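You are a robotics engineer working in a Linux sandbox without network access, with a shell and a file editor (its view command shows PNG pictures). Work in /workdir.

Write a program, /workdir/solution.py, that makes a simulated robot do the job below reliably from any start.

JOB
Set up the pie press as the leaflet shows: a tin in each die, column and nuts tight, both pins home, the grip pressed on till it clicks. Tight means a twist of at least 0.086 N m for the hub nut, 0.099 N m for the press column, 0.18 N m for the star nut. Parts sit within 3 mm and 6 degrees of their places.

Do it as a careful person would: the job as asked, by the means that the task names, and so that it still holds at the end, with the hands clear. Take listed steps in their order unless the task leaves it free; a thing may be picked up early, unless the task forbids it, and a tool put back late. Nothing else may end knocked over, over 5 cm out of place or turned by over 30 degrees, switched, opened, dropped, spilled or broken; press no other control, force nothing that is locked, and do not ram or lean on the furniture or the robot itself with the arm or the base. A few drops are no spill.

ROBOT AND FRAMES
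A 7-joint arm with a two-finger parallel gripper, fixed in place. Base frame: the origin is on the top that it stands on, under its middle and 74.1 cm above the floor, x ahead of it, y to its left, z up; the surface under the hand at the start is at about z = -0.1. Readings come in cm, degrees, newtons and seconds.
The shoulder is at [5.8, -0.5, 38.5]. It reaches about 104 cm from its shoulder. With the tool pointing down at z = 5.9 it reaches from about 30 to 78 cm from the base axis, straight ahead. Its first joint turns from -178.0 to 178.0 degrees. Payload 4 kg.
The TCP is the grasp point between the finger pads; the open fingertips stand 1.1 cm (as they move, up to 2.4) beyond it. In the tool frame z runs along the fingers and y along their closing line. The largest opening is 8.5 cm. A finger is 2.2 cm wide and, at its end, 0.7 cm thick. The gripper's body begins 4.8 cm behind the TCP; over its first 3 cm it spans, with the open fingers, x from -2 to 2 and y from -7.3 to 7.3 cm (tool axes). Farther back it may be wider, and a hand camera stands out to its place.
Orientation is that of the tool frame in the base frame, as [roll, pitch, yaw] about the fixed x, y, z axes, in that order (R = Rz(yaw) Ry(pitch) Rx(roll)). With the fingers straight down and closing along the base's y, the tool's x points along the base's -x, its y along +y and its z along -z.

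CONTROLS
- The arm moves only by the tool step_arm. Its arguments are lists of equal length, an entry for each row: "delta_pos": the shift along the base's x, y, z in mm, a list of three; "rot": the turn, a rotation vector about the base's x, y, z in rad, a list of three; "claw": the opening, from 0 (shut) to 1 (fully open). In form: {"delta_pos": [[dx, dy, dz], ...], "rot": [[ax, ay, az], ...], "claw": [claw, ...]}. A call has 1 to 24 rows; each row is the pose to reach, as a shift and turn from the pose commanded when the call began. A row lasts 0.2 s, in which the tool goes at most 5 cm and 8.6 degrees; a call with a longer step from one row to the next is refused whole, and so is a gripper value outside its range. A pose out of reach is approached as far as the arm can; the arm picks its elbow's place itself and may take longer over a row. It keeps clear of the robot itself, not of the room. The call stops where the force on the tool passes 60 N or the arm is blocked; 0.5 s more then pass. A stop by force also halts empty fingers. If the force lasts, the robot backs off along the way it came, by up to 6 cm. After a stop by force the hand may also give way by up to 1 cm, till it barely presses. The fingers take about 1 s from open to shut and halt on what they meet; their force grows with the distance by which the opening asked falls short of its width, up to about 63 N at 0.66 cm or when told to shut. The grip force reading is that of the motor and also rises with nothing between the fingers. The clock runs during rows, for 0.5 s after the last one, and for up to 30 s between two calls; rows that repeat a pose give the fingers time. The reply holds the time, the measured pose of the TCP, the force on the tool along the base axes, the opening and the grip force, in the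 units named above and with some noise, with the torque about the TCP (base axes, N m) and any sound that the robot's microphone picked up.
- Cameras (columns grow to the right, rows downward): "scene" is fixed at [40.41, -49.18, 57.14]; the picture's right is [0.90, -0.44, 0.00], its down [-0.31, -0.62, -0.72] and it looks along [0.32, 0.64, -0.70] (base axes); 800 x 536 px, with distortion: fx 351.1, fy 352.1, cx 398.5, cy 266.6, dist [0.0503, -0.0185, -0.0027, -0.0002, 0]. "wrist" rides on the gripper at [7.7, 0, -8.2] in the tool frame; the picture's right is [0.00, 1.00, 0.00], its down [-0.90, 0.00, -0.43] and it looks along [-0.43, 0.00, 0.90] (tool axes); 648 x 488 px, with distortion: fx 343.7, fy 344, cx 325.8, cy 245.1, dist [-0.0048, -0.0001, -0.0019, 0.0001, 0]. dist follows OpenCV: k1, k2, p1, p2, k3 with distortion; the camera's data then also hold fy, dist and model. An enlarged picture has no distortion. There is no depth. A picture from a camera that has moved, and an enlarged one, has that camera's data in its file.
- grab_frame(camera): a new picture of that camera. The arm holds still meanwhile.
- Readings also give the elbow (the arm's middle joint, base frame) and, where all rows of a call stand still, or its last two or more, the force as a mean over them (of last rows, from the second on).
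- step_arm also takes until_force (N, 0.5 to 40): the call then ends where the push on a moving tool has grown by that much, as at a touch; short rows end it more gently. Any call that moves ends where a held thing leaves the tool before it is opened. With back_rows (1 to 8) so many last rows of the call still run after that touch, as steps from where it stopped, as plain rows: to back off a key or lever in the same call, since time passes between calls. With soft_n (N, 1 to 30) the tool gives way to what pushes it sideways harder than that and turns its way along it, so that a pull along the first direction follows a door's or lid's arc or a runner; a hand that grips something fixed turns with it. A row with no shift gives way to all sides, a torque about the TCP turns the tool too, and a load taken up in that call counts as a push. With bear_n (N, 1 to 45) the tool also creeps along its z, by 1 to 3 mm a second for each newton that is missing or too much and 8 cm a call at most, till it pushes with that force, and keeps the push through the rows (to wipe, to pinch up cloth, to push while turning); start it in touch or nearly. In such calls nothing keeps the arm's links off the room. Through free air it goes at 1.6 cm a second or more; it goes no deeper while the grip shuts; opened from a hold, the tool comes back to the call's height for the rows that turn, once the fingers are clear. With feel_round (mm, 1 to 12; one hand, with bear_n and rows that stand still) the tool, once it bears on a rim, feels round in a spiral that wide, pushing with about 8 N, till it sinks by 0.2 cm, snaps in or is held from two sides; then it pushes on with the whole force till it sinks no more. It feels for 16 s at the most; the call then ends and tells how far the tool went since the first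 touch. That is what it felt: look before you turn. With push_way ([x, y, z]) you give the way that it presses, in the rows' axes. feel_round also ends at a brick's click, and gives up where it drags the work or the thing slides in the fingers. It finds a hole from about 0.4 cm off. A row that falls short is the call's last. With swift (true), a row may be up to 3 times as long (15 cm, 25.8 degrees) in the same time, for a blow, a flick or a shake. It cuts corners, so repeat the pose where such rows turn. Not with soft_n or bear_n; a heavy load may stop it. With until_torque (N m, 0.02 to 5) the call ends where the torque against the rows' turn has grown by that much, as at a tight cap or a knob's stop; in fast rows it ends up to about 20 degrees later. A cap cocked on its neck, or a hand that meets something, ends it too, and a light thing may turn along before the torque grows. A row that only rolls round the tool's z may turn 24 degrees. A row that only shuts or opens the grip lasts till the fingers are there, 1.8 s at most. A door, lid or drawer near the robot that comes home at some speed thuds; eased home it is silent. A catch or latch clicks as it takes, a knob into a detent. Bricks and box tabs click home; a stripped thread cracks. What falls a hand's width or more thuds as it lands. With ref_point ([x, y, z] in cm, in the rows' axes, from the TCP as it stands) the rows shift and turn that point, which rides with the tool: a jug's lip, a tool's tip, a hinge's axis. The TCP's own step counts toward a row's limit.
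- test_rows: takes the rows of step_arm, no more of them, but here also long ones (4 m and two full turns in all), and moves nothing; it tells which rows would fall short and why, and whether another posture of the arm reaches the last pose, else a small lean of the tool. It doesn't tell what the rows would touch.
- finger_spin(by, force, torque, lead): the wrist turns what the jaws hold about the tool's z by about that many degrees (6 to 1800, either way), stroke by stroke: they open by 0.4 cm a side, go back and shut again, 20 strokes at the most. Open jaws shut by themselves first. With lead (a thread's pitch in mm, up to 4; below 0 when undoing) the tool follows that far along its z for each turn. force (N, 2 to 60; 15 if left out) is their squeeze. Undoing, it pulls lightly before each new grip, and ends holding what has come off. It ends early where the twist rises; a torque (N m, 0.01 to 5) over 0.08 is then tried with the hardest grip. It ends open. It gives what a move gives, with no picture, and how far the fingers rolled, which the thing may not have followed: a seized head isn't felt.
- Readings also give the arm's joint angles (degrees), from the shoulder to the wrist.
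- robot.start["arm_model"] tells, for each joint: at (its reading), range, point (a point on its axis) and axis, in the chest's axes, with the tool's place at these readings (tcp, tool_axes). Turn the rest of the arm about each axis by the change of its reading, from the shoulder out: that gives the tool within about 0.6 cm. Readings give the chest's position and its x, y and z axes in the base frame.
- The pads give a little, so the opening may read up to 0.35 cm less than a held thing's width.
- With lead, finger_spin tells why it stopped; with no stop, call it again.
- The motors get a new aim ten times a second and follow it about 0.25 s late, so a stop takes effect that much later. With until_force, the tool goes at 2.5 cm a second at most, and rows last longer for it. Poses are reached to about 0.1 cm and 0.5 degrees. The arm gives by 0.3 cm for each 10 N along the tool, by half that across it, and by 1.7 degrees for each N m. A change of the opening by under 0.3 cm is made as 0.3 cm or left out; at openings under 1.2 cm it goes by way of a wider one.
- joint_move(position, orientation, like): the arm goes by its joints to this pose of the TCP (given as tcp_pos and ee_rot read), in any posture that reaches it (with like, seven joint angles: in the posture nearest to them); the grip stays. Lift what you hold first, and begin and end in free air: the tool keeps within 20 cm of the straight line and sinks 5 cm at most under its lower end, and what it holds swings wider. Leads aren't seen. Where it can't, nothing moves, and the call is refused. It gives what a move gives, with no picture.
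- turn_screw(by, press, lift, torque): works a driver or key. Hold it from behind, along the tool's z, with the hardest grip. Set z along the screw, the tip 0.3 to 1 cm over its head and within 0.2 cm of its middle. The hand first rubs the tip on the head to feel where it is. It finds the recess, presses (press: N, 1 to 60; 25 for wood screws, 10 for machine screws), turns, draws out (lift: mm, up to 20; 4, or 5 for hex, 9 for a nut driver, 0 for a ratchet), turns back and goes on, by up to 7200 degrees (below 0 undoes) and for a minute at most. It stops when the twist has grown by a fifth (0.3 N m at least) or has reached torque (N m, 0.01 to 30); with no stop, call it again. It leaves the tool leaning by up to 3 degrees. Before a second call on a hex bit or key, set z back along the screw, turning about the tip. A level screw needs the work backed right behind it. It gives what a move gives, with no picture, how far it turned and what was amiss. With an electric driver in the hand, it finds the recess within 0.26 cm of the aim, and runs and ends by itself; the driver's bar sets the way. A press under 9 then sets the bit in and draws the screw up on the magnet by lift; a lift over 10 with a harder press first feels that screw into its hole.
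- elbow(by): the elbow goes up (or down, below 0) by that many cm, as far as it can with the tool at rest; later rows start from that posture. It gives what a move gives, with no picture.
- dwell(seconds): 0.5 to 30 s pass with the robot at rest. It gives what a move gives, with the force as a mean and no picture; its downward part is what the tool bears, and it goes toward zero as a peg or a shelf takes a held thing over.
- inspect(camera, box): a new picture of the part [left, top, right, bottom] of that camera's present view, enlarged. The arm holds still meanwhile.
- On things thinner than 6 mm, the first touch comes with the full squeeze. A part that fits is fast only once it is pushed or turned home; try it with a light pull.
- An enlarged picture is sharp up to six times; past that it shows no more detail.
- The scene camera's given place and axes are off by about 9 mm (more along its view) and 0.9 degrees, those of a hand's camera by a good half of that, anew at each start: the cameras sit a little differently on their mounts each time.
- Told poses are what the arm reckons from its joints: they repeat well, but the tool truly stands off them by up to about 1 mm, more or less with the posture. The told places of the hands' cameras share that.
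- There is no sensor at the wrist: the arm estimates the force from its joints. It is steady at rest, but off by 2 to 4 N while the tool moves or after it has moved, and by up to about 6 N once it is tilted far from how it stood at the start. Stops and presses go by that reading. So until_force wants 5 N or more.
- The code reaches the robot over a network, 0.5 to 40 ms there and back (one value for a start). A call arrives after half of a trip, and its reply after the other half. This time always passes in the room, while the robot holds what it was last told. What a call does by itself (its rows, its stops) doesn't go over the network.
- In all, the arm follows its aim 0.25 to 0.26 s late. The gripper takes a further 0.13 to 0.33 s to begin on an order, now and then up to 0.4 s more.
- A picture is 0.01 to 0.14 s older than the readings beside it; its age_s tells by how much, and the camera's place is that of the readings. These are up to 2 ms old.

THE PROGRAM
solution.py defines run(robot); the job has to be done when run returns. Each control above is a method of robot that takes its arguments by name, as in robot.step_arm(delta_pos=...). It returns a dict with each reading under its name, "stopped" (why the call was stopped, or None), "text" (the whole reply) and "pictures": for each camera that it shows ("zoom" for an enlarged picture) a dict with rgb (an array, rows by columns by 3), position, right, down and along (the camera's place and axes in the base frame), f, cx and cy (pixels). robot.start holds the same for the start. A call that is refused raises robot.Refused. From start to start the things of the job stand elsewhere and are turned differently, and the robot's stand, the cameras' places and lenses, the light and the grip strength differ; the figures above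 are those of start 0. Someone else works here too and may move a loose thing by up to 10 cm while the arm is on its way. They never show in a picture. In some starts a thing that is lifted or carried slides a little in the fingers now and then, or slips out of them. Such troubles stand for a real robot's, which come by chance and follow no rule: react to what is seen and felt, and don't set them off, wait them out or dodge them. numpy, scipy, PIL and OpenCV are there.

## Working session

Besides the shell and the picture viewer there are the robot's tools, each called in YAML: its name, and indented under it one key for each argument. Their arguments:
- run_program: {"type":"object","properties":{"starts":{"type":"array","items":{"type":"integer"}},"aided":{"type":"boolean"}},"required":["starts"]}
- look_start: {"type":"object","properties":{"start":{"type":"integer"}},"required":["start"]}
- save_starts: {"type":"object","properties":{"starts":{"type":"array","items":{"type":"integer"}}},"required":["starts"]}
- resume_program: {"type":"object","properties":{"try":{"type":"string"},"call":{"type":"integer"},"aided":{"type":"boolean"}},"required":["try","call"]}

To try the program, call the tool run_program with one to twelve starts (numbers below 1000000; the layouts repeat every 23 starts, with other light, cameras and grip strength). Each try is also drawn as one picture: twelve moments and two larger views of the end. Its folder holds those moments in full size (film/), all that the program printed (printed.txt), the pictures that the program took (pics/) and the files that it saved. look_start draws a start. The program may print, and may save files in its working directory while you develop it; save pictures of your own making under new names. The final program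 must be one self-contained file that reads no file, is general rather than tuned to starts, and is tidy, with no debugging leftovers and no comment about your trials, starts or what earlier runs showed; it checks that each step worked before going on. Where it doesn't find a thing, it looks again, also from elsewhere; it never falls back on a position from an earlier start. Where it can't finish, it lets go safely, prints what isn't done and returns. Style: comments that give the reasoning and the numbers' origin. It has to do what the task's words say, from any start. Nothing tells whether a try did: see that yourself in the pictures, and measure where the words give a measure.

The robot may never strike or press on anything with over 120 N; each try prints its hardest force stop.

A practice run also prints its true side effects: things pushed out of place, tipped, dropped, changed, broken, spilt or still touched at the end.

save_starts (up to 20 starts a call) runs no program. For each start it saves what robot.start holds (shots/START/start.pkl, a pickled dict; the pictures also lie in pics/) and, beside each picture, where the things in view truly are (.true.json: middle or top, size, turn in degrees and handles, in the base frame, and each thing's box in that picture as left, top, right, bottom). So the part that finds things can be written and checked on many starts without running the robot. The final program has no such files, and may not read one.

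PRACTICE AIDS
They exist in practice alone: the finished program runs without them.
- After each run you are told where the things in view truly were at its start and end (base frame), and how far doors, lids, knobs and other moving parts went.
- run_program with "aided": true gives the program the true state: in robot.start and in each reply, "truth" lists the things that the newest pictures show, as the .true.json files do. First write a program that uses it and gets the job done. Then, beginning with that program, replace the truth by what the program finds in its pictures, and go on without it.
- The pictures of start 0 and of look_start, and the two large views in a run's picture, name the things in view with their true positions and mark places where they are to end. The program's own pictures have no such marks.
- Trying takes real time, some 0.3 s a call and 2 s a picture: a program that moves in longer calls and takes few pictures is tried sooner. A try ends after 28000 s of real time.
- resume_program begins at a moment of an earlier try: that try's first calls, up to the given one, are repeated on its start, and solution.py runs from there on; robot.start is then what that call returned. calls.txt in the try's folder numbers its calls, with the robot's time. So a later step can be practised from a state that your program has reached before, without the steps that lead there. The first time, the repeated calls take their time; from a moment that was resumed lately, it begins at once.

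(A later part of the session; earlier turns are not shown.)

```bash
cd /workdir && cat src/40_vision.py src/50_arm.py
```

```text
# ---------------------------------------------------------------------------
# Seeing. A part is found by laying the edges of its model over a picture.
# Edges, unlike colours, survive changes of light and the mirror finish of the
# metal parts.
# ---------------------------------------------------------------------------

DIRECTIONS = 12         # edge directions told apart in a coarse search
MODEL_ERROR = 0.012     # how far a modelled edge may lie from the real one


class View:
    """An enlarged, and hence undistorted, picture with the pose of its camera."""

    def __init__(self, picture, mount, hand):
        self.image = np.asarray(picture["rgb"], np.float32)
        self.f = picture["f"]
        self.centre = vec(picture["cx"], picture["cy"]) - 0.5
        self.size = vec(*self.image.shape[1::-1])
        self.told = camera_pose(picture)
        self.pose = self.told @ mount
        self.hand = hand
        self.smooth = cv2.GaussianBlur(self.image, (0, 0), 1.0)
        # Most pixels lie on no edge, so the median step between neighbours is the grain.
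        self.grain = max(0.5, float(np.median(np.linalg.norm(np.diff(self.smooth[::3], axis=1), axis=2))))
        self.maps = {}

    def pixels(self, in_camera):
        return self.centre + self.f * in_camera[..., :2] / np.maximum(in_camera[..., 2:], 0.1)

    def scale_at(self, point):
        """Pixels per cm at a point."""
        return self.f / max(apply(inv(self.pose), point)[2], 5.0)

    def outline(self, shape, pose, others, spacing, camera=None):
        """The shape's edge points that show in this picture, about `spacing` pixels apart: their
        places in the shape's frame, their normals in the picture and their weights."""
        camera = self.pose if camera is None else camera
        gap = spacing / self.scale_at(place(pose))
        points, tangents = all_edges(shape, apply(inv(pose), place(camera)), gap)
        seen = inv(camera) @ pose
        pixels = self.pixels(apply(seen, points))
        along = self.pixels(apply(seen, points + 0.1 * gap * tangents)) - pixels
        length = np.linalg.norm(along, axis=1) + 1e-9
        keep = np.flatnonzero(((pixels > 4) & (pixels < self.size - 5)).all(1))
        keep = keep[~hidden_by([(shape, pose), self.hand] + others, apply(pose, points[keep]), place(camera))]
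        normals = np.c_[along[keep, 1], -along[keep, 0]] / length[keep, None]
        weights = np.minimum(1.0, 10 * length[keep] / spacing)
        # Only a rod's short ends show where it lies along its length, so rare directions count more.
        balanced = weights / ((normals @ normals.T) ** 8 @ weights + 4) ** 0.7
        return points[keep], normals, balanced * weights.sum() / max(balanced.sum(), 1e-9)

    def edges_across(self, pixels, normals, reach):
        """Offsets and strengths (0 to 1) of the picture's edges along each normal."""
        steps = np.arange(-reach - 1.5, reach + 2)
        tangents = np.c_[-normals[:, 1], normals[:, 0]]
        colour = 0
        for aside in (-2.5, 0, 2.5):
            at = np.float32((pixels + aside * tangents)[:, None] + steps[:, None] * normals[:, None])
            colour = colour + cv2.remap(self.smooth, at[..., 0], at[..., 1], cv2.INTER_LINEAR,
                                        borderMode=cv2.BORDER_REPLICATE) / 3
        slope = np.linalg.norm(np.diff(colour, axis=1), axis=2)
        before, here, after = slope[:, :-2], slope[:, 1:-1], slope[:, 2:]
        peak = (here > before) & (here >= after)
        offset = np.arange(-reach, reach + 1) + peak * 0.5 * (before - after) / np.minimum(
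            before - 2 * here + after, -1e-6)
        clear = np.maximum(here - 1.4 * self.grain, 0) * peak
        return offset, clear / (clear + 2 * self.grain)

    def direction_maps(self, shrink):
        """For each direction, how clearly an edge with that normal runs at or next to each pixel
        of the picture made `shrink` times smaller."""
        if shrink not in self.maps:
            small = cv2.resize(self.image, None, fx=1 / shrink, fy=1 / shrink, interpolation=cv2.INTER_AREA)
            small = np.log(cv2.GaussianBlur(small, (0, 0), 0.6 if shrink > 1 else 1.0) + 25)
            gx, gy = (cv2.Scharr(small, cv2.CV_32F, i, 1 - i) / 32 for i in (1, 0))
            cos2, sin2 = (gx * gx - gy * gy).sum(2), (2 * gx * gy).sum(2)
            power = np.hypot(cos2, sin2) + 1e-9
            strength = power / (power + 0.06 ** 2)      # the wood's grain stays below 6 % a pixel
            maps = []
            for angle in np.arange(DIRECTIONS) * 2 * np.pi / DIRECTIONS:
                agree = np.maximum((cos2 * np.cos(angle) + sin2 * np.sin(angle)) / power, 0) ** 3
                near = cv2.dilate(np.float32(strength * agree), np.ones((3, 3), np.uint8))
                maps.append(cv2.GaussianBlur(near, (0, 0), 0.7))
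            self.maps[shrink] = np.array(maps)
        return self.maps[shrink]

    def scan(self, shape, pose, others, shifts, step):
        """How well the shape's edges match the picture at each of the shifts, `step` cm apart."""
        shrink = int(np.clip(round(step * self.scale_at(place(pose)) / 2.2), 1, 12))
        points, normals, weights = self.outline(shape, pose, others, 3.5 * shrink)
        if len(points) < 8:
            return np.zeros(len(shifts))
        maps = self.direction_maps(shrink)
        direction = np.rint(np.arctan2(normals[:, 1], normals[:, 0]) * DIRECTIONS / np.pi).astype(int) % DIRECTIONS
        seen = apply(inv(self.pose) @ pose, points) + (shifts @ self.pose[:3, :3])[:, None]
        col, row = np.moveaxis(np.floor((self.pixels(seen) + 0.5) / shrink).astype(int), -1, 0)
        inside = (col >= 0) & (col < maps.shape[2]) & (row >= 0) & (row < maps.shape[1])
        return (maps[direction, row * inside, col * inside] * inside) @ weights / (weights.sum() + 2)

    def match(self, shape, pose, others):
        """The share of the shape's visible edges that the picture confirms, to about 0.3 mm."""
        points, normals, weights = self.outline(shape, pose, others, 6)
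        if len(points) < 12:
            return 0.0
        slack = max(1.1, 0.022 * self.scale_at(place(pose)))
        offset, strength = self.edges_across(self.pixels(apply(inv(self.pose) @ pose, points)), normals,
                                             int(3 * slack) + 1)
        hit = (np.minimum(1, 1.5 * strength) * np.exp(-0.5 * (offset / slack) ** 2)).max(1)
        return float(hit @ weights / (weights.sum() + 3))


def camera_pose(picture):
    pose = shift(picture["position"])
    axes = np.c_[picture["right"], picture["down"], picture["along"]]
    pose[:3, :3] = Rotation.from_matrix(axes).as_matrix()
    return pose


def fit_edges(terms, start, spread, windows):
    """Adjusts parameters till model edges lie on picture edges.

    A term is (view, shape, bodies that may hide it, function from the parameters to the poses
    of camera and shape). `spread` says how far each parameter is expected to lie from zero; with
    a spread of zero it is left alone. Each round accepts edges within one of the `windows` (cm).
    """
    values, spread = np.array(start, float), np.array(spread, float)
    free = np.flatnonzero(spread)
    for window in windows:
        outlines = []
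        for view, shape, others, poses in terms:
            camera, pose = poses(values)
            points, normals, weights = view.outline(shape, pose, others, 7, camera)
            if len(points) > 5:
                outlines.append((view, poses, points, normals, weights, view.scale_at(place(pose))))
        for _ in range(3):
            normal_matrix, pull = np.diag(spread[free] ** -2.0), -values[free] / spread[free] ** 2
            for view, poses, points, normals, weights, scale in outlines:
                trials = [values] + [values + 1e-4 * np.eye(len(values))[i] for i in free]
                pixels, *moved = [view.pixels(apply(inv(camera) @ pose, points))
                                  for camera, pose in map(poses, trials)]
                slopes = ((np.array(moved) - pixels) * normals).sum(2).T / 1e-4
                width = max(1.2, window * scale)
                offset, strength = view.edges_across(pixels, normals, int(2.5 * width) + 1)
                merit = strength * np.exp(-0.5 * (offset / width) ** 2)
                error = offset[np.arange(len(points)), merit.argmax(1)]
                # Neighbouring points share their errors, so a shape counts as 40 measurements at most.
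                weight = (merit.max(1) * weights * 40 / max(weights.sum(), 200)
                          / max(0.4, MODEL_ERROR * scale) ** 2)
                normal_matrix = normal_matrix + slopes.T @ (slopes * weight[:, None])
                pull = pull + slopes.T @ (weight * error)
            values[free] += np.linalg.solve(normal_matrix, pull)
    return values


def nudged(pose, frame, values):
    """The pose after a shift and a turn (six values) along and about the axes of a frame."""
    return frame @ shift(values[:3]) @ turn(values[3:6]) @ inv(frame) @ pose


def grid(reach, step):
    """Points `step` apart that fill a box with the half sizes `reach`."""
    axes = [np.arange(-int(r / step + 0.5), int(r / step + 0.5) + 1) * step for r in reach]
    return np.stack(np.meshgrid(*axes, indexing="ij"), -1).reshape(-1, len(reach))


def best_apart(scores, points, count, apart):
    """Indices of the best scores whose points lie at least `apart` from each other."""
    scores, chosen = np.array(scores, float), []
    while len(chosen) < count and scores.max() > 0:
        chosen.append(int(scores.argmax()))
        scores[np.linalg.norm(points - points[chosen[-1]], axis=1) < apart] = 0
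    return chosen


# How far a thing may be off the pose where it is looked for: a coarse search covers shifts up to
# `reach`, `step` apart, and the `turns`; `spread` is for the fine fit, as in fit_edges.
Leeway = namedtuple("Leeway", "spread reach step turns", defaults=[[(0, 0, 0)]])


def locate(view, shape, pose, others, frame, leeway):
    """Finds a shape near a pose, with the leeway given in the frame's axes: a coarse search, then
    fine fits from the pose itself and the three best places. Returns the best and its match."""
    spread, reach, step, turns = leeway
    shifts = grid(reach, step)
    starts = np.vstack([np.c_[shifts, np.tile(t, (len(shifts), 1))] for t in turns])
    scores = np.concatenate([view.scan(shape, nudged(pose, frame, np.r_[0, 0, 0, t]), others,
                                       shifts @ frame[:3, :3].T, step) for t in turns])
    term = (view, shape, others, lambda values: (view.pose, nudged(pose, frame, values)))
    best = pose, 0.0
    for start in [np.zeros(6), *starts[best_apart(scores, starts * np.repeat([1, 0.05], 3), 3, 1.7 * step)]]:
        found = nudged(pose, frame, fit_edges([term], start, spread, (0.6 * step, 0.3 * step, 0.02)))
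        quality = view.match(shape, found, others)
        if quality > best[1]:
            best = found, quality
    return best


def plate_candidates(view):
    """Rough poses of the press frame. The picture is laid flat onto the plate's height; the plate
    is the 19 x 24 cm patch that is less orange than the board on each of its sides."""
    cell, height = 0.5, 2.8     # table at about -0.5, board 1.5 and plate 1.8 high
    xs, ys = np.meshgrid(np.arange(10, 115, cell), np.arange(-80, 80, cell))
    seen = apply(inv(view.pose), np.dstack([xs, ys, np.full(xs.shape, height)]))
    at = np.float32(np.where(seen[..., 2:] > 5, view.pixels(seen), -9))
    flat = cv2.remap(view.smooth, at[..., 0], at[..., 1], cv2.INTER_LINEAR)
    orange = np.clip((2 * flat[..., 0] - flat[..., 1] - flat[..., 2]) / (flat.sum(2) + 60), -0.25, 0.3)
    offsets = grid((18, 18), cell)[:, ::-1]
    side = int(np.sqrt(len(offsets)))
    best = 0.0, None
    for yaw in range(0, 180, 4):
        x, y = (offsets @ turn(yaw * Z)[:2, :2]).T
        masks = [(abs(x) < 9.5) & (abs(y) < 12)]
        masks += [(abs(x - s * 11) < 1.5) & (abs(y) < 12) for s in (-1, 1)]
        masks += [(abs(y - s * 13) < 1.0) & (abs(x) < 9.5) for s in (-1, 1)]
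        inner, *around = [cv2.filter2D(orange, -1, np.float32(m / m.sum()).reshape(side, side)) for m in masks]
        contrast = (np.mean(around, 0) + np.min(around, 0)) / 2 - inner
        index = np.unravel_index(contrast.argmax(), contrast.shape)
        if contrast[index] > best[0]:
            best = contrast[index], shift(xs[index], ys[index], height) @ turn(yaw * Z)
    if best[0] < 0.12:
        return []
    return [best[1] @ turn(half * Z) @ shift(-2.5 * Y) for half in (0, 180)]


# ---------------------------------------------------------------------------
# The arm and its camera.
# ---------------------------------------------------------------------------

DOWN = np.diag([-1.0, 1.0, -1.0, 1.0])      # fingers down, camera on the side of the robot
SHOULDER = vec(6.0, 0.0, 38.5)
UPPER_ARM, FOREARM, HAND_LENGTH = 42.1, 31.4, 31.0      # from the joint places in the arm's model


class Trouble(Exception):
    """A step did not go as planned."""


def tool_pose(point, yaw, lean=0.0):
    """Fingers down with the camera looking toward the heading `yaw`, then leant toward it."""
    return shift(point) @ turn(yaw * Z) @ turn(-lean * Y) @ DOWN


# A pose high over the work, and joint angles for it that leave each joint room both ways and
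# put the elbow a little to the left, away from the leaflet's stand.
REST = tool_pose((55, 5, 37), -90)
REST_JOINTS = [27, 30, 36, 78, -18, 77, 99]


def bearing(point):
    return heading(point[:2] - SHOULDER[:2])


def lean_and_twist(pose):
    """Splits a tool attitude into a lean from the vertical and a twist about it. The twist is what
    joint 7 reads with the elbow up, so going evenly between two twists stays within its range."""
    lean = swing(-Z, pose[:3, 2])
    return lean, wrap(heading((turn(-lean) @ pose)[:3, 0]) - bearing(place(pose)))


def between(start, goal, pace, turn_pace):
    """Evenly spaced poses from one pose (left out) to another."""
    (lean0, twist0), (lean1, twist1) = lean_and_twist(start), lean_and_twist(goal)
    yaw0, yaw1 = twist0 + bearing(place(start)) + 180, twist1 + bearing(place(goal)) + 180
    way = place(goal) - place(start)
    count = int(max(norm(way) / pace, (norm(lean1 - lean0) + abs(yaw1 - yaw0)) / turn_pace)) + 1
    return [shift(place(start) + s * way) @ turn(lean0 + s * (lean1 - lean0))
            @ turn((yaw0 + s * (yaw1 - yaw0)) * Z) @ DOWN for s in np.arange(1, count + 1) / count]


def shoulder_to_wrist(pose):
    return place(pose) - HAND_LENGTH * pose[:3, 2] - SHOULDER


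def reach_margin(pose):
    """How comfortably the arm reaches a tool pose with its elbow up, roughly in cm to spare."""
    to_wrist = shoulder_to_wrist(pose)
    span = norm(to_wrist)
    # The elbow bends by 2 to 145 degrees, which puts the wrist 24.3 to 73.5 cm from the shoulder.
    margin = min(span - 24.6, 73.4 - span, norm(to_wrist[:2]) - 16)
    if margin < 0:
        return margin
    dip = np.degrees(np.arccos((span ** 2 + FOREARM ** 2 - UPPER_ARM ** 2) / (2 * span * FOREARM)))
    forearm = turn(dip * unit(np.cross(Z, to_wrist)))[:3, :3] @ to_wrist
    bend, twist = norm(swing(forearm, pose[:3, 2])), abs(lean_and_twist(pose)[1])
    return min(margin, (110 - bend) / 4, (165 - twist) / 8)     # joints 6 and 7 end at 117 and 175


def shoulder_load(pose, mass):
    """The share of the shoulder's strength that it takes to lift `mass` kg at a far tool pose. The
    arm acts as 2 kg at the elbow, 2 at the wrist and 1 at the tool, and stalls at 333 kg cm."""
    return (2 * UPPER_ARM + 2 * norm(shoulder_to_wrist(pose)[:2])
            + (1 + mass) * norm((place(pose) - SHOULDER)[:2])) / 333


class Arm:
    """Moves the tool to absolute poses and keeps the latest readings. Rows count from the pose last
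    commanded, which the robot does not tell; `aim` is this program's reckoning of it."""

    def __init__(self, robot):
        self.robot, self.sounds = robot, ""
        self.read(robot.start)
        self.aim, self.samples = self.pose, 1
        self.claw = min(1.0, self.width / FULL_OPENING)

    def read(self, reply):
        self.reply = reply
        self.pose = shift(reply["tcp_pos"])
        self.pose[:3, :3] = Rotation.from_euler("xyz", reply["ee_rot"], degrees=True).as_matrix()
        self.width = reply["width"]
        self.sounds += str(reply.get("heard") or "")

    def call(self, control, **arguments):
        """Runs a control that leaves the tool at a pose of its own choosing."""
        try:
            self.read(getattr(self.robot, control)(**arguments))
        except self.robot.Refused as refusal:
            raise Trouble(f"{control} was refused ({refusal})") from refusal
        self.aim, self.samples = self.pose, 1
        return self.reply

    def follow(self, poses, **options):
        """Goes through the poses, a row each. Returns why it stopped, or None."""
        for first in range(0, len(poses), 24):
            rows = poses[first:first + 24]
            self.read(self.robot.step_arm(
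                delta_pos=[(10 * (place(row) - place(self.aim))).tolist() for row in rows],
                rot=[np.radians(turn_between(self.aim, row)).tolist() for row in rows],
                claw=[self.claw] * len(rows), **options))
            self.aim = rows[-1]
            # After a stop, or short of a pose out of reach, the robot goes on from where it stands.
            if self.reply["stopped"] or "out of reach" in self.reply["text"]:
                self.aim, self.samples = self.pose, 0
                return self.reply["stopped"] or "out of reach"
        return None

    def move(self, *goals, pace=4.0, **options):
        """Goes through the goals in straight lines, `pace` cm a row."""
        poses, start = [], self.aim
        for goal in goals:
            poses += between(start, goal, pace, min(7.0, 2 * pace))
            start = goal
        return self.follow(poses, **options)

    def slide(self, offset, **options):
        return self.move(shift(offset) @ self.aim, **options)

    def glide(self, *goals, pace=4.0):
        """A move that comes to rest in free air, which takes three more rows. There the tool lands
        within 1 mm of the commanded pose, so the mean of such landings corrects the reckoning."""
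        stopped = self.move(*goals, *[goals[-1]] * 3, pace=pace)
        miss, twist = place(self.pose) - place(self.aim), turn_between(self.aim, self.pose)
        self.samples = min(self.samples + 1, 6) if norm(miss) < 0.16 and norm(twist) < 0.7 else 1
        self.aim = shift(miss / self.samples) @ turn_about(place(self.aim), twist / self.samples) @ self.aim
        return stopped

    def wait(self):
        self.follow([self.aim] * 4)

    def open_to(self, opening):
        self.claw = float(np.clip(opening / FULL_OPENING, 0, 1))
        self.follow([self.aim])

    def take_posture(self, pose, joints):
        """Goes straight up to a pose's height, then by the joints to that pose, with angles near those given."""
        self.slide(max(0, pose[2, 3] - self.aim[2, 3]) * Z)
        angles = Rotation.from_matrix(pose[:3, :3]).as_euler("xyz", degrees=True)
        self.call("joint_move", position=place(pose).tolist(), orientation=angles.tolist(),
                  like=[float(angle) for angle in joints])

    def rest(self):
        """Rows let elbow and wrist drift toward their stops; this brings them back."""
        self.take_posture(REST, REST_JOINTS)

    def swing_elbow_out(self):
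        """With the elbow out to the side, the joint along the upper arm bears part of a far load.
        The joints take it to the left, away from the leaflet's stand, well above the work."""
        pose = self.aim
        joints = [bearing(place(pose)) + 30, 75, 65, 80, 30, -50, lean_and_twist(pose)[1] - 85]
        self.take_posture(shift(18 * Z) @ pose, joints)
        self.glide(pose)
        self.call("elbow", by=SHOULDER[2] - self.reply["elbow"][2])
        self.glide(pose)


class Eye:
    """The hand camera. `mount` is how it truly sits against its told pose."""

    def __init__(self, robot, arm):
        self.robot, self.arm = robot, arm
        self.lens = robot.start["pictures"]["wrist"]
        self.on_tool = inv(arm.pose) @ camera_pose(self.lens)
        self.mount = np.eye(4)

    def picture(self, camera, box=None):
        rows, columns = self.robot.start["pictures"][camera]["rgb"].shape[:2]
        box = np.clip([0, 0, columns, rows] if box is None else box, 0, [columns, rows] * 2)
        picture = self.robot.inspect(camera=camera, box=[float(edge) for edge in box])["pictures"]["zoom"]
        return View(picture, self.mount if camera == "wrist" else np.eye(4),
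                    (hand_shape(self.arm.width), self.arm.pose))

    def look_at(self, points, margin):
        """An enlarged picture that holds the points with `margin` cm around them."""
        seen = apply(inv(self.arm.pose @ self.on_tool @ self.mount), points)
        scale = self.lens["f"] / np.maximum(seen[:, 2:], 3.0)
        pixels = vec(self.lens["cx"], self.lens["cy"]) + seen[:, :2] * scale
        size = vec(*self.lens["rgb"].shape[1::-1])
        low = np.clip((pixels - margin * scale).min(0), 0, size)
        high = np.clip((pixels + margin * scale).max(0), 0, size)
        half = size / 2 * max(1 / 6, *((high - low) / size))       # sharp up to six times
        middle = np.clip((low + high) / 2, half, size - half)
        return self.picture("wrist", np.r_[middle - half, middle + half])

    def viewpoint(self, target, distance, yaw, lean):
        """The tool pose that has the target a little above the picture's middle, clear of the fingers."""
        attitude = tool_pose((0, 0, 0), yaw, lean)
        return shift(target - apply(attitude @ self.on_tool, distance * unit((0, -0.2, 1)))) @ attitude
```

```bash
cd /workdir && cat src/60_plan.py src/65_room.py
```

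```text
# ---------------------------------------------------------------------------
# Parts, and ways to hold them.
# ---------------------------------------------------------------------------

GAP = 0.6           # how much wider than a part the fingers open at the least
NEARLY = 0.25       # a part this near its place is there; the job allows 0.3


class Hold:
    """A way to pinch a part: the fingers close across `width` round `point` and their tips pass it
    by `bite`. At a lean of 0 they point along the part's -z and close along its y, or along its z
    if `endwise`; `spins` turn all that about the part's z."""

    def __init__(self, point, width, bite, leans=range(0, 181, 15), spins=range(0, 360, 10), endwise=False):
        self.point, self.width, self.bite, self.spins = vec(*point), width, bite, np.array(spins)
        self.stances = [turn(roll * X) @ turn(-lean * Y) @ DOWN @ shift((bite - fingertip(width)) * Z)
                        for lean in sorted({wrap(sign * lean) for lean in leans for sign in (-1, 1)}, key=abs)
                        for roll in ((90, -90) if endwise else (0,))]

    def tools(self, stance):
        """The tool's poses in the part's frame, one for each spin."""
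        return [shift(self.point) @ turn(spin * Z) @ stance for spin in self.spins]


class Body:
    """Something with a shape and a pose in the base frame."""

    def __init__(self, name, shape, pose):
        self.name, self.shape, self.pose = name, shape, pose
        self.cloud = surface_of(shape)
        self.box = Block(self.cloud.min(0), self.cloud.max(0))
        self.radius = np.linalg.norm(self.cloud - self.middle(np.eye(4)), axis=1).max()

    def points(self, pose=None):
        return apply(self.pose if pose is None else pose, self.cloud)

    def middle(self, pose=None):
        return apply(self.pose if pose is None else pose, (self.box.low + self.box.high) / 2)


class Part(Body):
    """A loose part, with its holds from the best to the worst. It rests on a flat top with one of
    its directions `ups` pointing up, and looks the same after a turn of `repeat` about its z (0: any
    turn). The fingers are asked to close `squeeze` under its width; 1 cm gives their full force."""

    def __init__(self, name, shape, pose, ups, holds, repeat=0, squeeze=1.0, mass=0.1):
        super().__init__(name, shape, pose)
        self.ups = [unit(up) for up in ups]
        self.holds, self.repeat, self.squeeze, self.mass = holds, repeat, squeeze, mass
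        self.lost_at = None     # its last pose, for as long as it is missing
        self.seat = None        # where it belongs, once its turn has come

    def gap(self, hold):
        """Where the board presents a part, there is room to open the fingers wider."""
        return 2 * GAP if hold is self.holds[0] else GAP

    def sits_at(self, pose):
        return norm(self.middle() - self.middle(pose)) < NEARLY and norm(swing(pose[:3, 2], self.pose[:3, 2])) < 5

    def is_entered(self):
        """Whether it is on its way into its seat, near enough to be caught there."""
        if self.seat is None:
            return False
        x, y, z = place(inv(self.seat) @ self.pose)
        return np.hypot(x, y) < 0.5 and z < 3.2 and norm(swing(self.seat[:3, 2], self.pose[:3, 2])) < 20

    def centre_on(self, seat):
        """A round seat fixes all but the part's turn, and more exactly than a picture does."""
        if self.repeat < 360:
            self.pose = seat @ turn(heading((inv(seat) @ self.pose)[:3, 0]) * Z)

    def centred(self, attitude):
        return shift(-self.middle(attitude)) @ attitude

    def resting(self, step):
        """Its attitudes on a flat top, `step` degrees apart, as poses with its middle at the origin."""
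        return [self.centred(turn(yaw * Z) @ turn(swing(up + 1e-9 * X, Z))) for up in self.ups
                for yaw in np.arange(0, 360 if abs(up[2]) < 1 else self.repeat or 1, step)]

    def leaning(self, step):
        """Likewise, the attitudes that it may take with one side up on something, by up to 40 degrees."""
        attitudes = [turn(yaw * Z) @ turn(-tilt * Y) @ turn(spin * Z)
                     for tilt in np.arange(step, 180, step) for spin in np.arange(0, self.repeat or 1, step)
                     for yaw in np.arange(0, 360, step / np.sin(np.radians(tilt)))]
        return [self.centred(attitude) for attitude in attitudes
                if (self.ups @ attitude[2, :3]).max() > np.cos(np.radians(40))]


def lay_out(press):
    """The parts where the board presents them, and the fixed things. A part's place on the board
    only says where to look first: each is found in a picture before it is touched. Its first hold
    is the one for that place; the others are for when it has fallen over."""
    def at(x, y, z=0.0):
        return press @ shift(x, y, BOARD + z)

    def along(axis, places, width, bites, **options):
        return [Hold(where * axis, width, bite, **options) for bite in bites for where in places]

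    steep, across_x, across_y, lobes = range(0, 75, 5), (90, 270), (0, 180), range(0, 360, 60)
    parts = [
        Part("column", COLUMN, at(16, 11.5), [Z, (1, 0, -0.05)],
             [Hold(11.6 * Z, 2.19, 1.7, [0])] + along(Z, (7.5, 5, 10, 2.5, 12), 2.19, [0.6]), mass=0.4),
        Part("sleeve", SLEEVE, at(23.5, 11.5), [Z, X, -Z],
             [Hold(5.6 * Z, 3.15, 0.5, [0])] + along(Z, (4, 2.2, 5.4, 0.8), 3.15, [0.7])
             + [Hold(3.1 * Z, 6.2, 0.6, [0], endwise=True)]),
        Part("washer", WASHER, at(-17, 4, 0.8), [Z],
             [Hold(0.15 * Z, 4.0, 0.7, [0]), Hold(0.15 * Z, 4.0, 0.06, [0])], squeeze=0.5),
        Part("turntable", TURNTABLE, at(-32.5, 5.5, 0.8), [Z], along(Z, [2.7], 2.96, (0.85, 0.3), leans=steep),
             repeat=90, mass=0.6),
        Part("hub nut", HUB_NUT, at(-17, 11.5), [Z, X, -Z],
             [Hold(1.2 * Z, 2.95, 0.9, [0, 10])] + along(Z, [1.2], 2.95, (0.4, -0.15))
             + [Hold(0.9 * Z, 1.8, 0.5, [0], endwise=True)]),
        Part("index pin", INDEX_PIN, at(13.5, -12.5, 0.2), [X],
             [Hold(3.4 * Z, 1.6, 0.75), Hold(3.5 * Z, 1.6, 0.2), Hold(3.25 * Z, 1.6, -0.05, [45]),
              Hold(2.1 * Z, 4.2, 0.6, [0], endwise=True), Hold(1.1 * Z, 0.6, 0.3)]),
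        Part("punch", PUNCH, at(39, 4), [Z, (1, 0, -0.225)],
             [Hold(8 * Z, 1.2, 1.5, [0, 10, 20])] + along(Z, (5, 6.5, 8.5), 1.2, [0.5]) + [Hold(2.4 * Z, 4.25, 0.8)]),
        Part("head", HEAD, at(31, 11), [Z, (1, 0.06, 0), (-1, 0.06, 0), (0, 0.73, -0.68), (0, 0.13, -1)],
             [Hold((0, -3.1, 4.4), 2.18, 1.4, [0, 10, 20, 30], across_x), Hold((0, -3.2, 2.5), 2.18, 0, spins=across_x),
              Hold((0, -1.25, 4.4), 6.09, 0.6, spins=across_y), Hold(3.2 * Z, 3.58, 0.8, spins=across_x),
              Hold((0, -0.9, 3.19), 6.37, 0.8, [0], endwise=True), Hold((0, -6.4, 1.17), 2.33, 0.8, [0], endwise=True)],
             repeat=360),
        Part("lever", LEVER, at(15.5, 4.5, 1.5), [Z, X, -X, -Y],
             [Hold(-2.6 * Y, 0.99, 0.5, [0], across_x)] + along(-Y, (3.2, 4.2, 1), 0.99, (0.2, -0.25), spins=across_x)
             + along(-Y, (3.2, 4.2, 1), 1.4, (0.35, 0, -0.55), spins=[0], endwise=True)
             + [Hold(-6.6 * Y, 0.79, 0.3, spins=across_x), Hold(-6.6 * Y, 0.79, 0.3, spins=[0], endwise=True)],
             repeat=360),
        Part("star nut", STAR_NUT, at(39, 11.5), [Z, Y, -Z],
             [Hold(1.2 * Z, 3.3, 0.85, [0, 5, 10, 15], lobes)] + along(Z, [1.1], 3.3, (0.4, -0.15), spins=lobes)
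             + along(Z, [1.1], 3.5, (0.4, -0.15), spins=range(30, 360, 60))
             + [Hold(0.89 * Z, 1.78, 0.5, [0], endwise=True)], repeat=60),
        Part("pivot pin", PIVOT_PIN, at(26.8, -5.5, 1.6) @ Z_TO_X, [X],
             [Hold(4.9 * Z, 1.6, 0.7, [90]), Hold(4.9 * Z, 1.6, 0.4), Hold(4.1 * Z, 1.6, 0.35),
              Hold(2.5 * Z, 5.0, 0.6, [0], endwise=True), Hold(1.8 * Z, 0.6, 0.3)]),
        Part("grip", GRIP, at(22.57, 4.2, 1.76) @ Z_TO_FRONT, [(1, 0, 0.028)],
             [Hold(4.4 * Z, 2.3, 1.05, [90]), Hold(4.4 * Z, 2.3, 0.5), Hold(7.5 * Z, 2.55, 0.6),
              Hold(1.3 * Z, 2.1, 0.6)])]
    for k, spot in enumerate([(-16, -4.5), (-21, -12.5), (-30, -12.5), (-39, -12.5)], 1):
        parts.append(Part(f"die {k}", DIE, at(*spot), [Z, X, -Z],
                          [Hold(2.15 * Z, 5.75, 0.6, steep)] + along(Z, (2.0, 1.1), 5.75, [0.5])
                          + [Hold(1.35 * Z, 2.69, 0, [0], endwise=True)], mass=0.15))
    for k, spot in enumerate([(21, -13), (30, -13), (39, -13), (39, -4.5)], 1):
        # The thin tins are squeezed less; by how they are turned, the fingers halt at 4.85 to 5.1 cm.
        parts.append(Part(f"tin {k}", TIN, at(*spot), [Z, (1, 0, -0.1), -Z],
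                          [Hold(2.1 * Z, 5.1, 1.0, [0]), Hold(2.1 * Z, 5.1, 0.45), Hold(2.1 * Z, 5.1, -1.05, [135])],
                          squeeze=0.58))

    def peg(radius, height):
        return Lathe([(0, 0), (radius, 0), (radius, height), (0, height)])

    stand = Lathe([(0, 0), (1.3, 0), (1.3, 0.8), (0.55, 0.8), (0.45, 1.8), (0, 1.8)])
    rests = [("washer's stand", at(-17, 4), stand), ("turntable's stand", at(-32.5, 5.5), stand),
             ("column's peg", at(16, 11.5), peg(0.42, 0.8)), ("sleeve's peg", at(23.5, 11.5), peg(1.0, 0.8)),
             ("hub nut's peg", at(-17, 11.5), peg(0.32, 0.8)), ("star nut's peg", at(39, 11.5), peg(0.32, 0.8)),
             ("index pin's holder", at(13.5, -12.5), peg(0.9, 2.52)),
             ("lever's rest", at(15.5, 1.9), Block((-0.45, -2.85, 0), (0.45, 2.85, 0.78))),
             ("grip's front rest", at(22.57, 3.0), Block((-1.5, -0.3, 0), (1.5, 0.3, 1.8))),
             ("grip's rear rest", at(22.57, -3.3), Block((-1.7, -0.3, 0), (1.7, 0.3, 1.8))),
             ("pivot pin's front rest", at(27.9, -5.5), Block((-0.3, -0.7, 0), (0.3, 0.7, 1.5))),
             ("pivot pin's rear rest", at(31.0, -5.5), Block((-0.55, -0.45, 0), (0.55, 0.45, 0.77)))]
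    fixed = [Body("plate", PLATE, press), Body("spindle", SPINDLE, press), Body("stud", STUD, press)]
    fixed += [Body(name, [solid], pose) for name, pose, solid in rests]
    return {body.name: body for body in parts + fixed}


# ---------------------------------------------------------------------------
# Room for the hand and for the parts.
# ---------------------------------------------------------------------------

def box_distances(points, low, high):
    """The distances from points to boxes; below zero inside."""
    outside = np.maximum(low - points, points - high)
    return np.linalg.norm(np.maximum(outside, 0), axis=-1) + np.minimum(outside.max(-1), 0)


def limits(boxes):
    """The low and the high corners of boxes, as one array."""
    return np.float32([[box.low for box in boxes], [box.high for box in boxes]])


@cache
def hand_limits(*openings):
    return limits([box for opening in openings for box in hand_shape(opening)])


# Taking a part with `tool` (a pose in its frame) and leaving it at the pose `end`.
Transfer = namedtuple("Transfer", "cost hold tool end", defaults=[np.inf, None, None, None])
BOX_CORNERS = np.array(list(np.ndindex(2, 2, 2)), np.float32)
CELL, CELLS = 0.5, 520      # the map of heights reaches 130 cm each way from the robot


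class Room:
    """Tells where the hand and a part can go among the bodies."""

    def __init__(self, board, rear, bodies):
        self.board = board
        self.clouds = [np.float32(body.points()) for body in bodies]
        # The leaflet's stand leans away from the board; this slope covers it wherever it stands.
        slope = [(x, rear + 0.5 * z, z - 3) for x in range(-36, 30, 2) for z in range(0, 32, 2)]
        self.clouds.append(np.float32(apply(board, slope)))
        self.middles = np.array([(c.min(0) + c.max(0)) / 2 for c in self.clouds])
        self.radii = np.array([np.linalg.norm(c - m, axis=1).max() for c, m in zip(self.clouds, self.middles)])
        self.known_costs = {}

    def gaps(self, pose, boxes, enough):
        """Gaps from each box at the pose to board and table (first row) and to each body nearer than `enough`."""
        low, high = boxes[:, :, None]
        corners = apply(inv(self.board) @ pose, low + BOX_CORNERS * (high - low))
        rows = [np.minimum(box_distances(corners, BOARD_LOW, BOARD_HIGH), corners[..., 2] - BOARD_LOW[2]).min(1)]
        back = np.float32(inv(pose))
        nears = box_distances(apply(back, self.middles), low, high) < self.radii + enough
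        for cloud, near in zip(self.clouds, nears.T):
            if near.any():
                points = cloud @ back[:3, :3].T + back[:3, 3]
                points = points[((points > low[near].min(0) - enough) & (points < high[near].max(0) + enough)).all(1)]
                rows.append(np.full(len(near), float(enough)))
                rows[-1][near] = box_distances(points, low[near], high[near]).min(1, initial=enough)
        return np.array(rows)

    def cost(self, tool, openings, mass=0.0):
        """What speaks against working at this tool pose; infinite if it can't be. One point stands
        for 12 degrees of lean, and the other terms are weighed against that."""
        if tool[2, 2] > -0.24:      # leant by over 76 degrees, the wrist would lie on the table
            return np.inf
        margin = min(reach_margin(tool), reach_margin(tool @ shift(-3 * Z)))
        if margin < 0:
            return np.inf
        lean, twist = lean_and_twist(tool)
        cost = (norm(lean) / 12 + abs(twist - 30) / 150 + 3 * max(0, 1 - margin / 3) ** 2
                + 100 * max(0, shoulder_load(tool, mass) - 0.94))
        boxes = hand_limits(*openings)
        # The fingers' boxes are exact and have to come close; the rest of the hand is known less well.
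        finger = boxes[0, :, 2] > -4
        least, ample = np.where(finger, 0.02, 0.15), np.where(finger, 0.7, 2.0)
        for back in (0, 1.2, 3):
            gaps = self.gaps(tool @ shift(-back * Z), boxes, 2.0)
            if (gaps < least).any():
                return np.inf
            tight = np.maximum(0, 1 - gaps / ample) ** 2
            cost += 2 * (tight[:, finger].max(1).sum() + tight[:, ~finger].max(1).sum())
        return cost

    def costs(self, part, pose, hold, stance, gap):
        """The costs of all spins of a hold on a part at a pose, with the fingers opening by `gap`."""
        key = pose.tobytes(), hold, stance.tobytes(), gap
        if key not in self.known_costs:
            low, high = hand_limits(hold.width + 0.8)[:, :, None]
            costs = []
            for tool in hold.tools(stance):
                cost = self.cost(pose @ tool, (hold.width, hold.width + gap), part.mass)
                fits = cost < np.inf and box_distances(part.points(inv(tool)), low, high).min() > 0.1
                costs.append(cost if fits else np.inf)
            self.known_costs[key] = np.array(costs)
        return self.known_costs[key]

    def transfer(self, part, start, end):
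        """The best way to take a part at one pose and leave it at another, turned as its shape allows."""
        best = Transfer()
        for rank, hold in enumerate(part.holds):
            change = hold.spins - hold.spins[:, None]
            extra = 3 * rank ** 0.5 + abs(wrap(change)) / 400 + np.where(change % (part.repeat or 1), np.inf, 0)
            for stance in hold.stances:
                take = self.costs(part, start, hold, stance, part.gap(hold))
                if take.min() < best.cost:
                    total = take[:, None] + self.costs(part, end, hold, stance, GAP) + extra
                    i, j = np.unravel_index(total.argmin(), total.shape)
                    if total[i, j] < best.cost:
                        best = Transfer(total[i, j], hold, hold.tools(stance)[i], end @ turn(change[i, j] * Z))
            if best.hold:
                break
        return best

    def from_above(self, part):
        """The best way to take a part along its own axis."""
        hold = part.holds[0]
        costs = self.costs(part, part.pose, hold, hold.stances[0], part.gap(hold))
        return Transfer(costs.min(), hold, hold.tools(hold.stances[0])[costs.argmin()], part.pose)

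    def detour(self, part, goal):
        """The first of several transfers that take a part to a goal by way of free spots."""
        ends, stops = [(goal, 0.0)], self.free_poses(part)
        for _ in range(3):      # backward from the goal, one more stop each time
            ends = [(stop, min(self.transfer(part, stop, end).cost + rest for end, rest in ends)) for stop in stops]
            ends = [(stop, rest) for stop, rest in ends if rest < np.inf]
            firsts = [(self.transfer(part, part.pose, stop), rest) for stop, rest in ends]
            first = min(firsts, key=lambda pair: pair[0].cost + pair[1], default=[Transfer()])[0]
            if first.hold or not ends:
                break
        return first

    @cached_property
    def relief(self):
        """The height of table, board and bodies over a grid of cells."""
        heights = np.full((CELLS, CELLS), self.board[2, 3] + BOARD_LOW[2], np.float32)
        points = np.vstack(self.clouds[:-1] + [apply(self.board, Block(BOARD_LOW, BOARD_HIGH).surface(CELL))])
        np.maximum.at(heights, self.cells(points), points[:, 2])
        return cv2.morphologyEx(heights, cv2.MORPH_CLOSE, np.ones((3, 3)))

    @staticmethod
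    def cells(points):
        return tuple(np.clip(points[..., axis] / CELL + CELLS / 2, 0, CELLS - 1).astype(int) for axis in (0, 1))

    def settled(self, points, shifts):
        """The shifts, each with the height at which the points come to rest on what is beneath."""
        points = points[np.argsort(points[:, 2])]
        lowest = points[np.unique(np.ravel_multi_index(self.cells(points), (CELLS, CELLS)), return_index=True)[1]]
        return np.c_[shifts[:, :2], (self.relief[self.cells(lowest + shifts[:, None])] - lowest[:, 2]).max(1)]

    @cached_property
    def spare(self):
        """How far the ground is flat round each cell."""
        flat = cv2.morphologyEx(self.relief, cv2.MORPH_GRADIENT, np.ones((3, 3))) < 0.05
        return CELL * cv2.distanceTransform(np.uint8(flat), cv2.DIST_L2, 5)

    def way_out(self, part):
        """The level shift, never uphill and not toward the table's edge, that gives a part most room."""
        points, best = part.points(), (-np.inf, None)
        for angle in range(0, 360, 15):
            for way in np.arange(0.5, 7, 0.5)[:, None] * turn(angle * Z)[:3, 0]:
                if (self.settled(points, way[None])[0, 2] > self.settled(points, 0 * way[None])[0, 2] + 0.1
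                        or apply(inv(self.board), part.middle() + way)[1] < BOARD_LOW[1] + 3):
                    break
                merit = np.minimum(self.spare[self.cells(points + way)], 3).mean() - 0.05 * norm(way)
                if merit > best[0] and norm(way) > 1.2:
                    best = merit, way
        return best[1]

    def free_poses(self, part):
        """For each way that a part can rest, the roomiest flat spot in easy reach, on board or plate."""
        spots = apply(self.board, grid((39, 12, 0), 1.5))
        ease = -abs(np.linalg.norm((spots - SHOULDER)[:, :2], axis=1) - 55) / 12
        poses = []
        for attitude in part.resting(45):
            points = part.points(attitude)
            room = self.spare[self.cells(points[::3] + spots[:, None])].min(1)
            best = (np.minimum(room, 4) + ease - 9 * (room < 0.5)).argmax()
            if room[best] >= 0.5:
                poses.append(shift(self.settled(points, spots[[best]])[0]) @ attitude)
        return poses

    def route(self, start, goal, load, pace):
        """Poses on a way between two tool poses that rises no higher, and no sooner, than it takes
        to leave 2 cm all round the load: a part that slips out should not fall far."""
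        def line(a, b):
            return between(a, b, pace, 6.9)

        if norm((place(goal) - place(start))[:2]) < 4:
            gap = min(self.least_gap(pose, load, 1.1) for pose in (start, goal)) - 0.1
            if all(self.least_gap(pose, load, 1.1) >= gap for pose in line(start, goal)):
                return [goal]
        midway = bearing((place(start) + place(goal)) / 2)
        easy = tool_pose(apply(turn(midway * Z), (55, 0, goal[2, 3])) + SHOULDER * X, midway - 150)
        for way in ([start] + line(start, goal), [start] + line(start, easy) + line(easy, goal)):
            if len(load) > 1:
                way = [shift(min(0, start[2, 3] - pose[2, 3]) * Z) @ pose for pose in way[:-1]] + [goal]
            heights = vec(*[self.clear_height(pose, load) for pose in way])
            # One climb and one descent, each a pose away from the obstacle.
            heights = np.max([heights, np.r_[heights[1:], 0], np.r_[0, heights[:-1]]], axis=0)
            heights = np.minimum(np.maximum.accumulate(heights), np.maximum.accumulate(heights[::-1])[::-1])
            poses = [shift((height - pose[2, 3]) * Z) @ pose for pose, height in zip(way, heights)]
            if min(map(reach_margin, poses)) > min(0, reach_margin(start), reach_margin(goal)) - 0.5:
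                return poses + [goal]
        raise Trouble("there is no clear way for the hand")

    def least_gap(self, tool, load, enough):
        return min(enough, *(self.gaps(tool @ offset, boxes, enough).min() for offset, boxes in load))

    def clear_height(self, tool, load):
        """The lowest height, not under the tool's own, to which the load can come down from above."""
        rise = 20.0     # the press is 17 cm high
        while rise > 0 and (gap := self.least_gap(shift(rise * Z) @ tool, load, 7.0)) > 2.3:
            rise -= gap - 2.0
        return tool[2, 3] + max(rise, 0)
```

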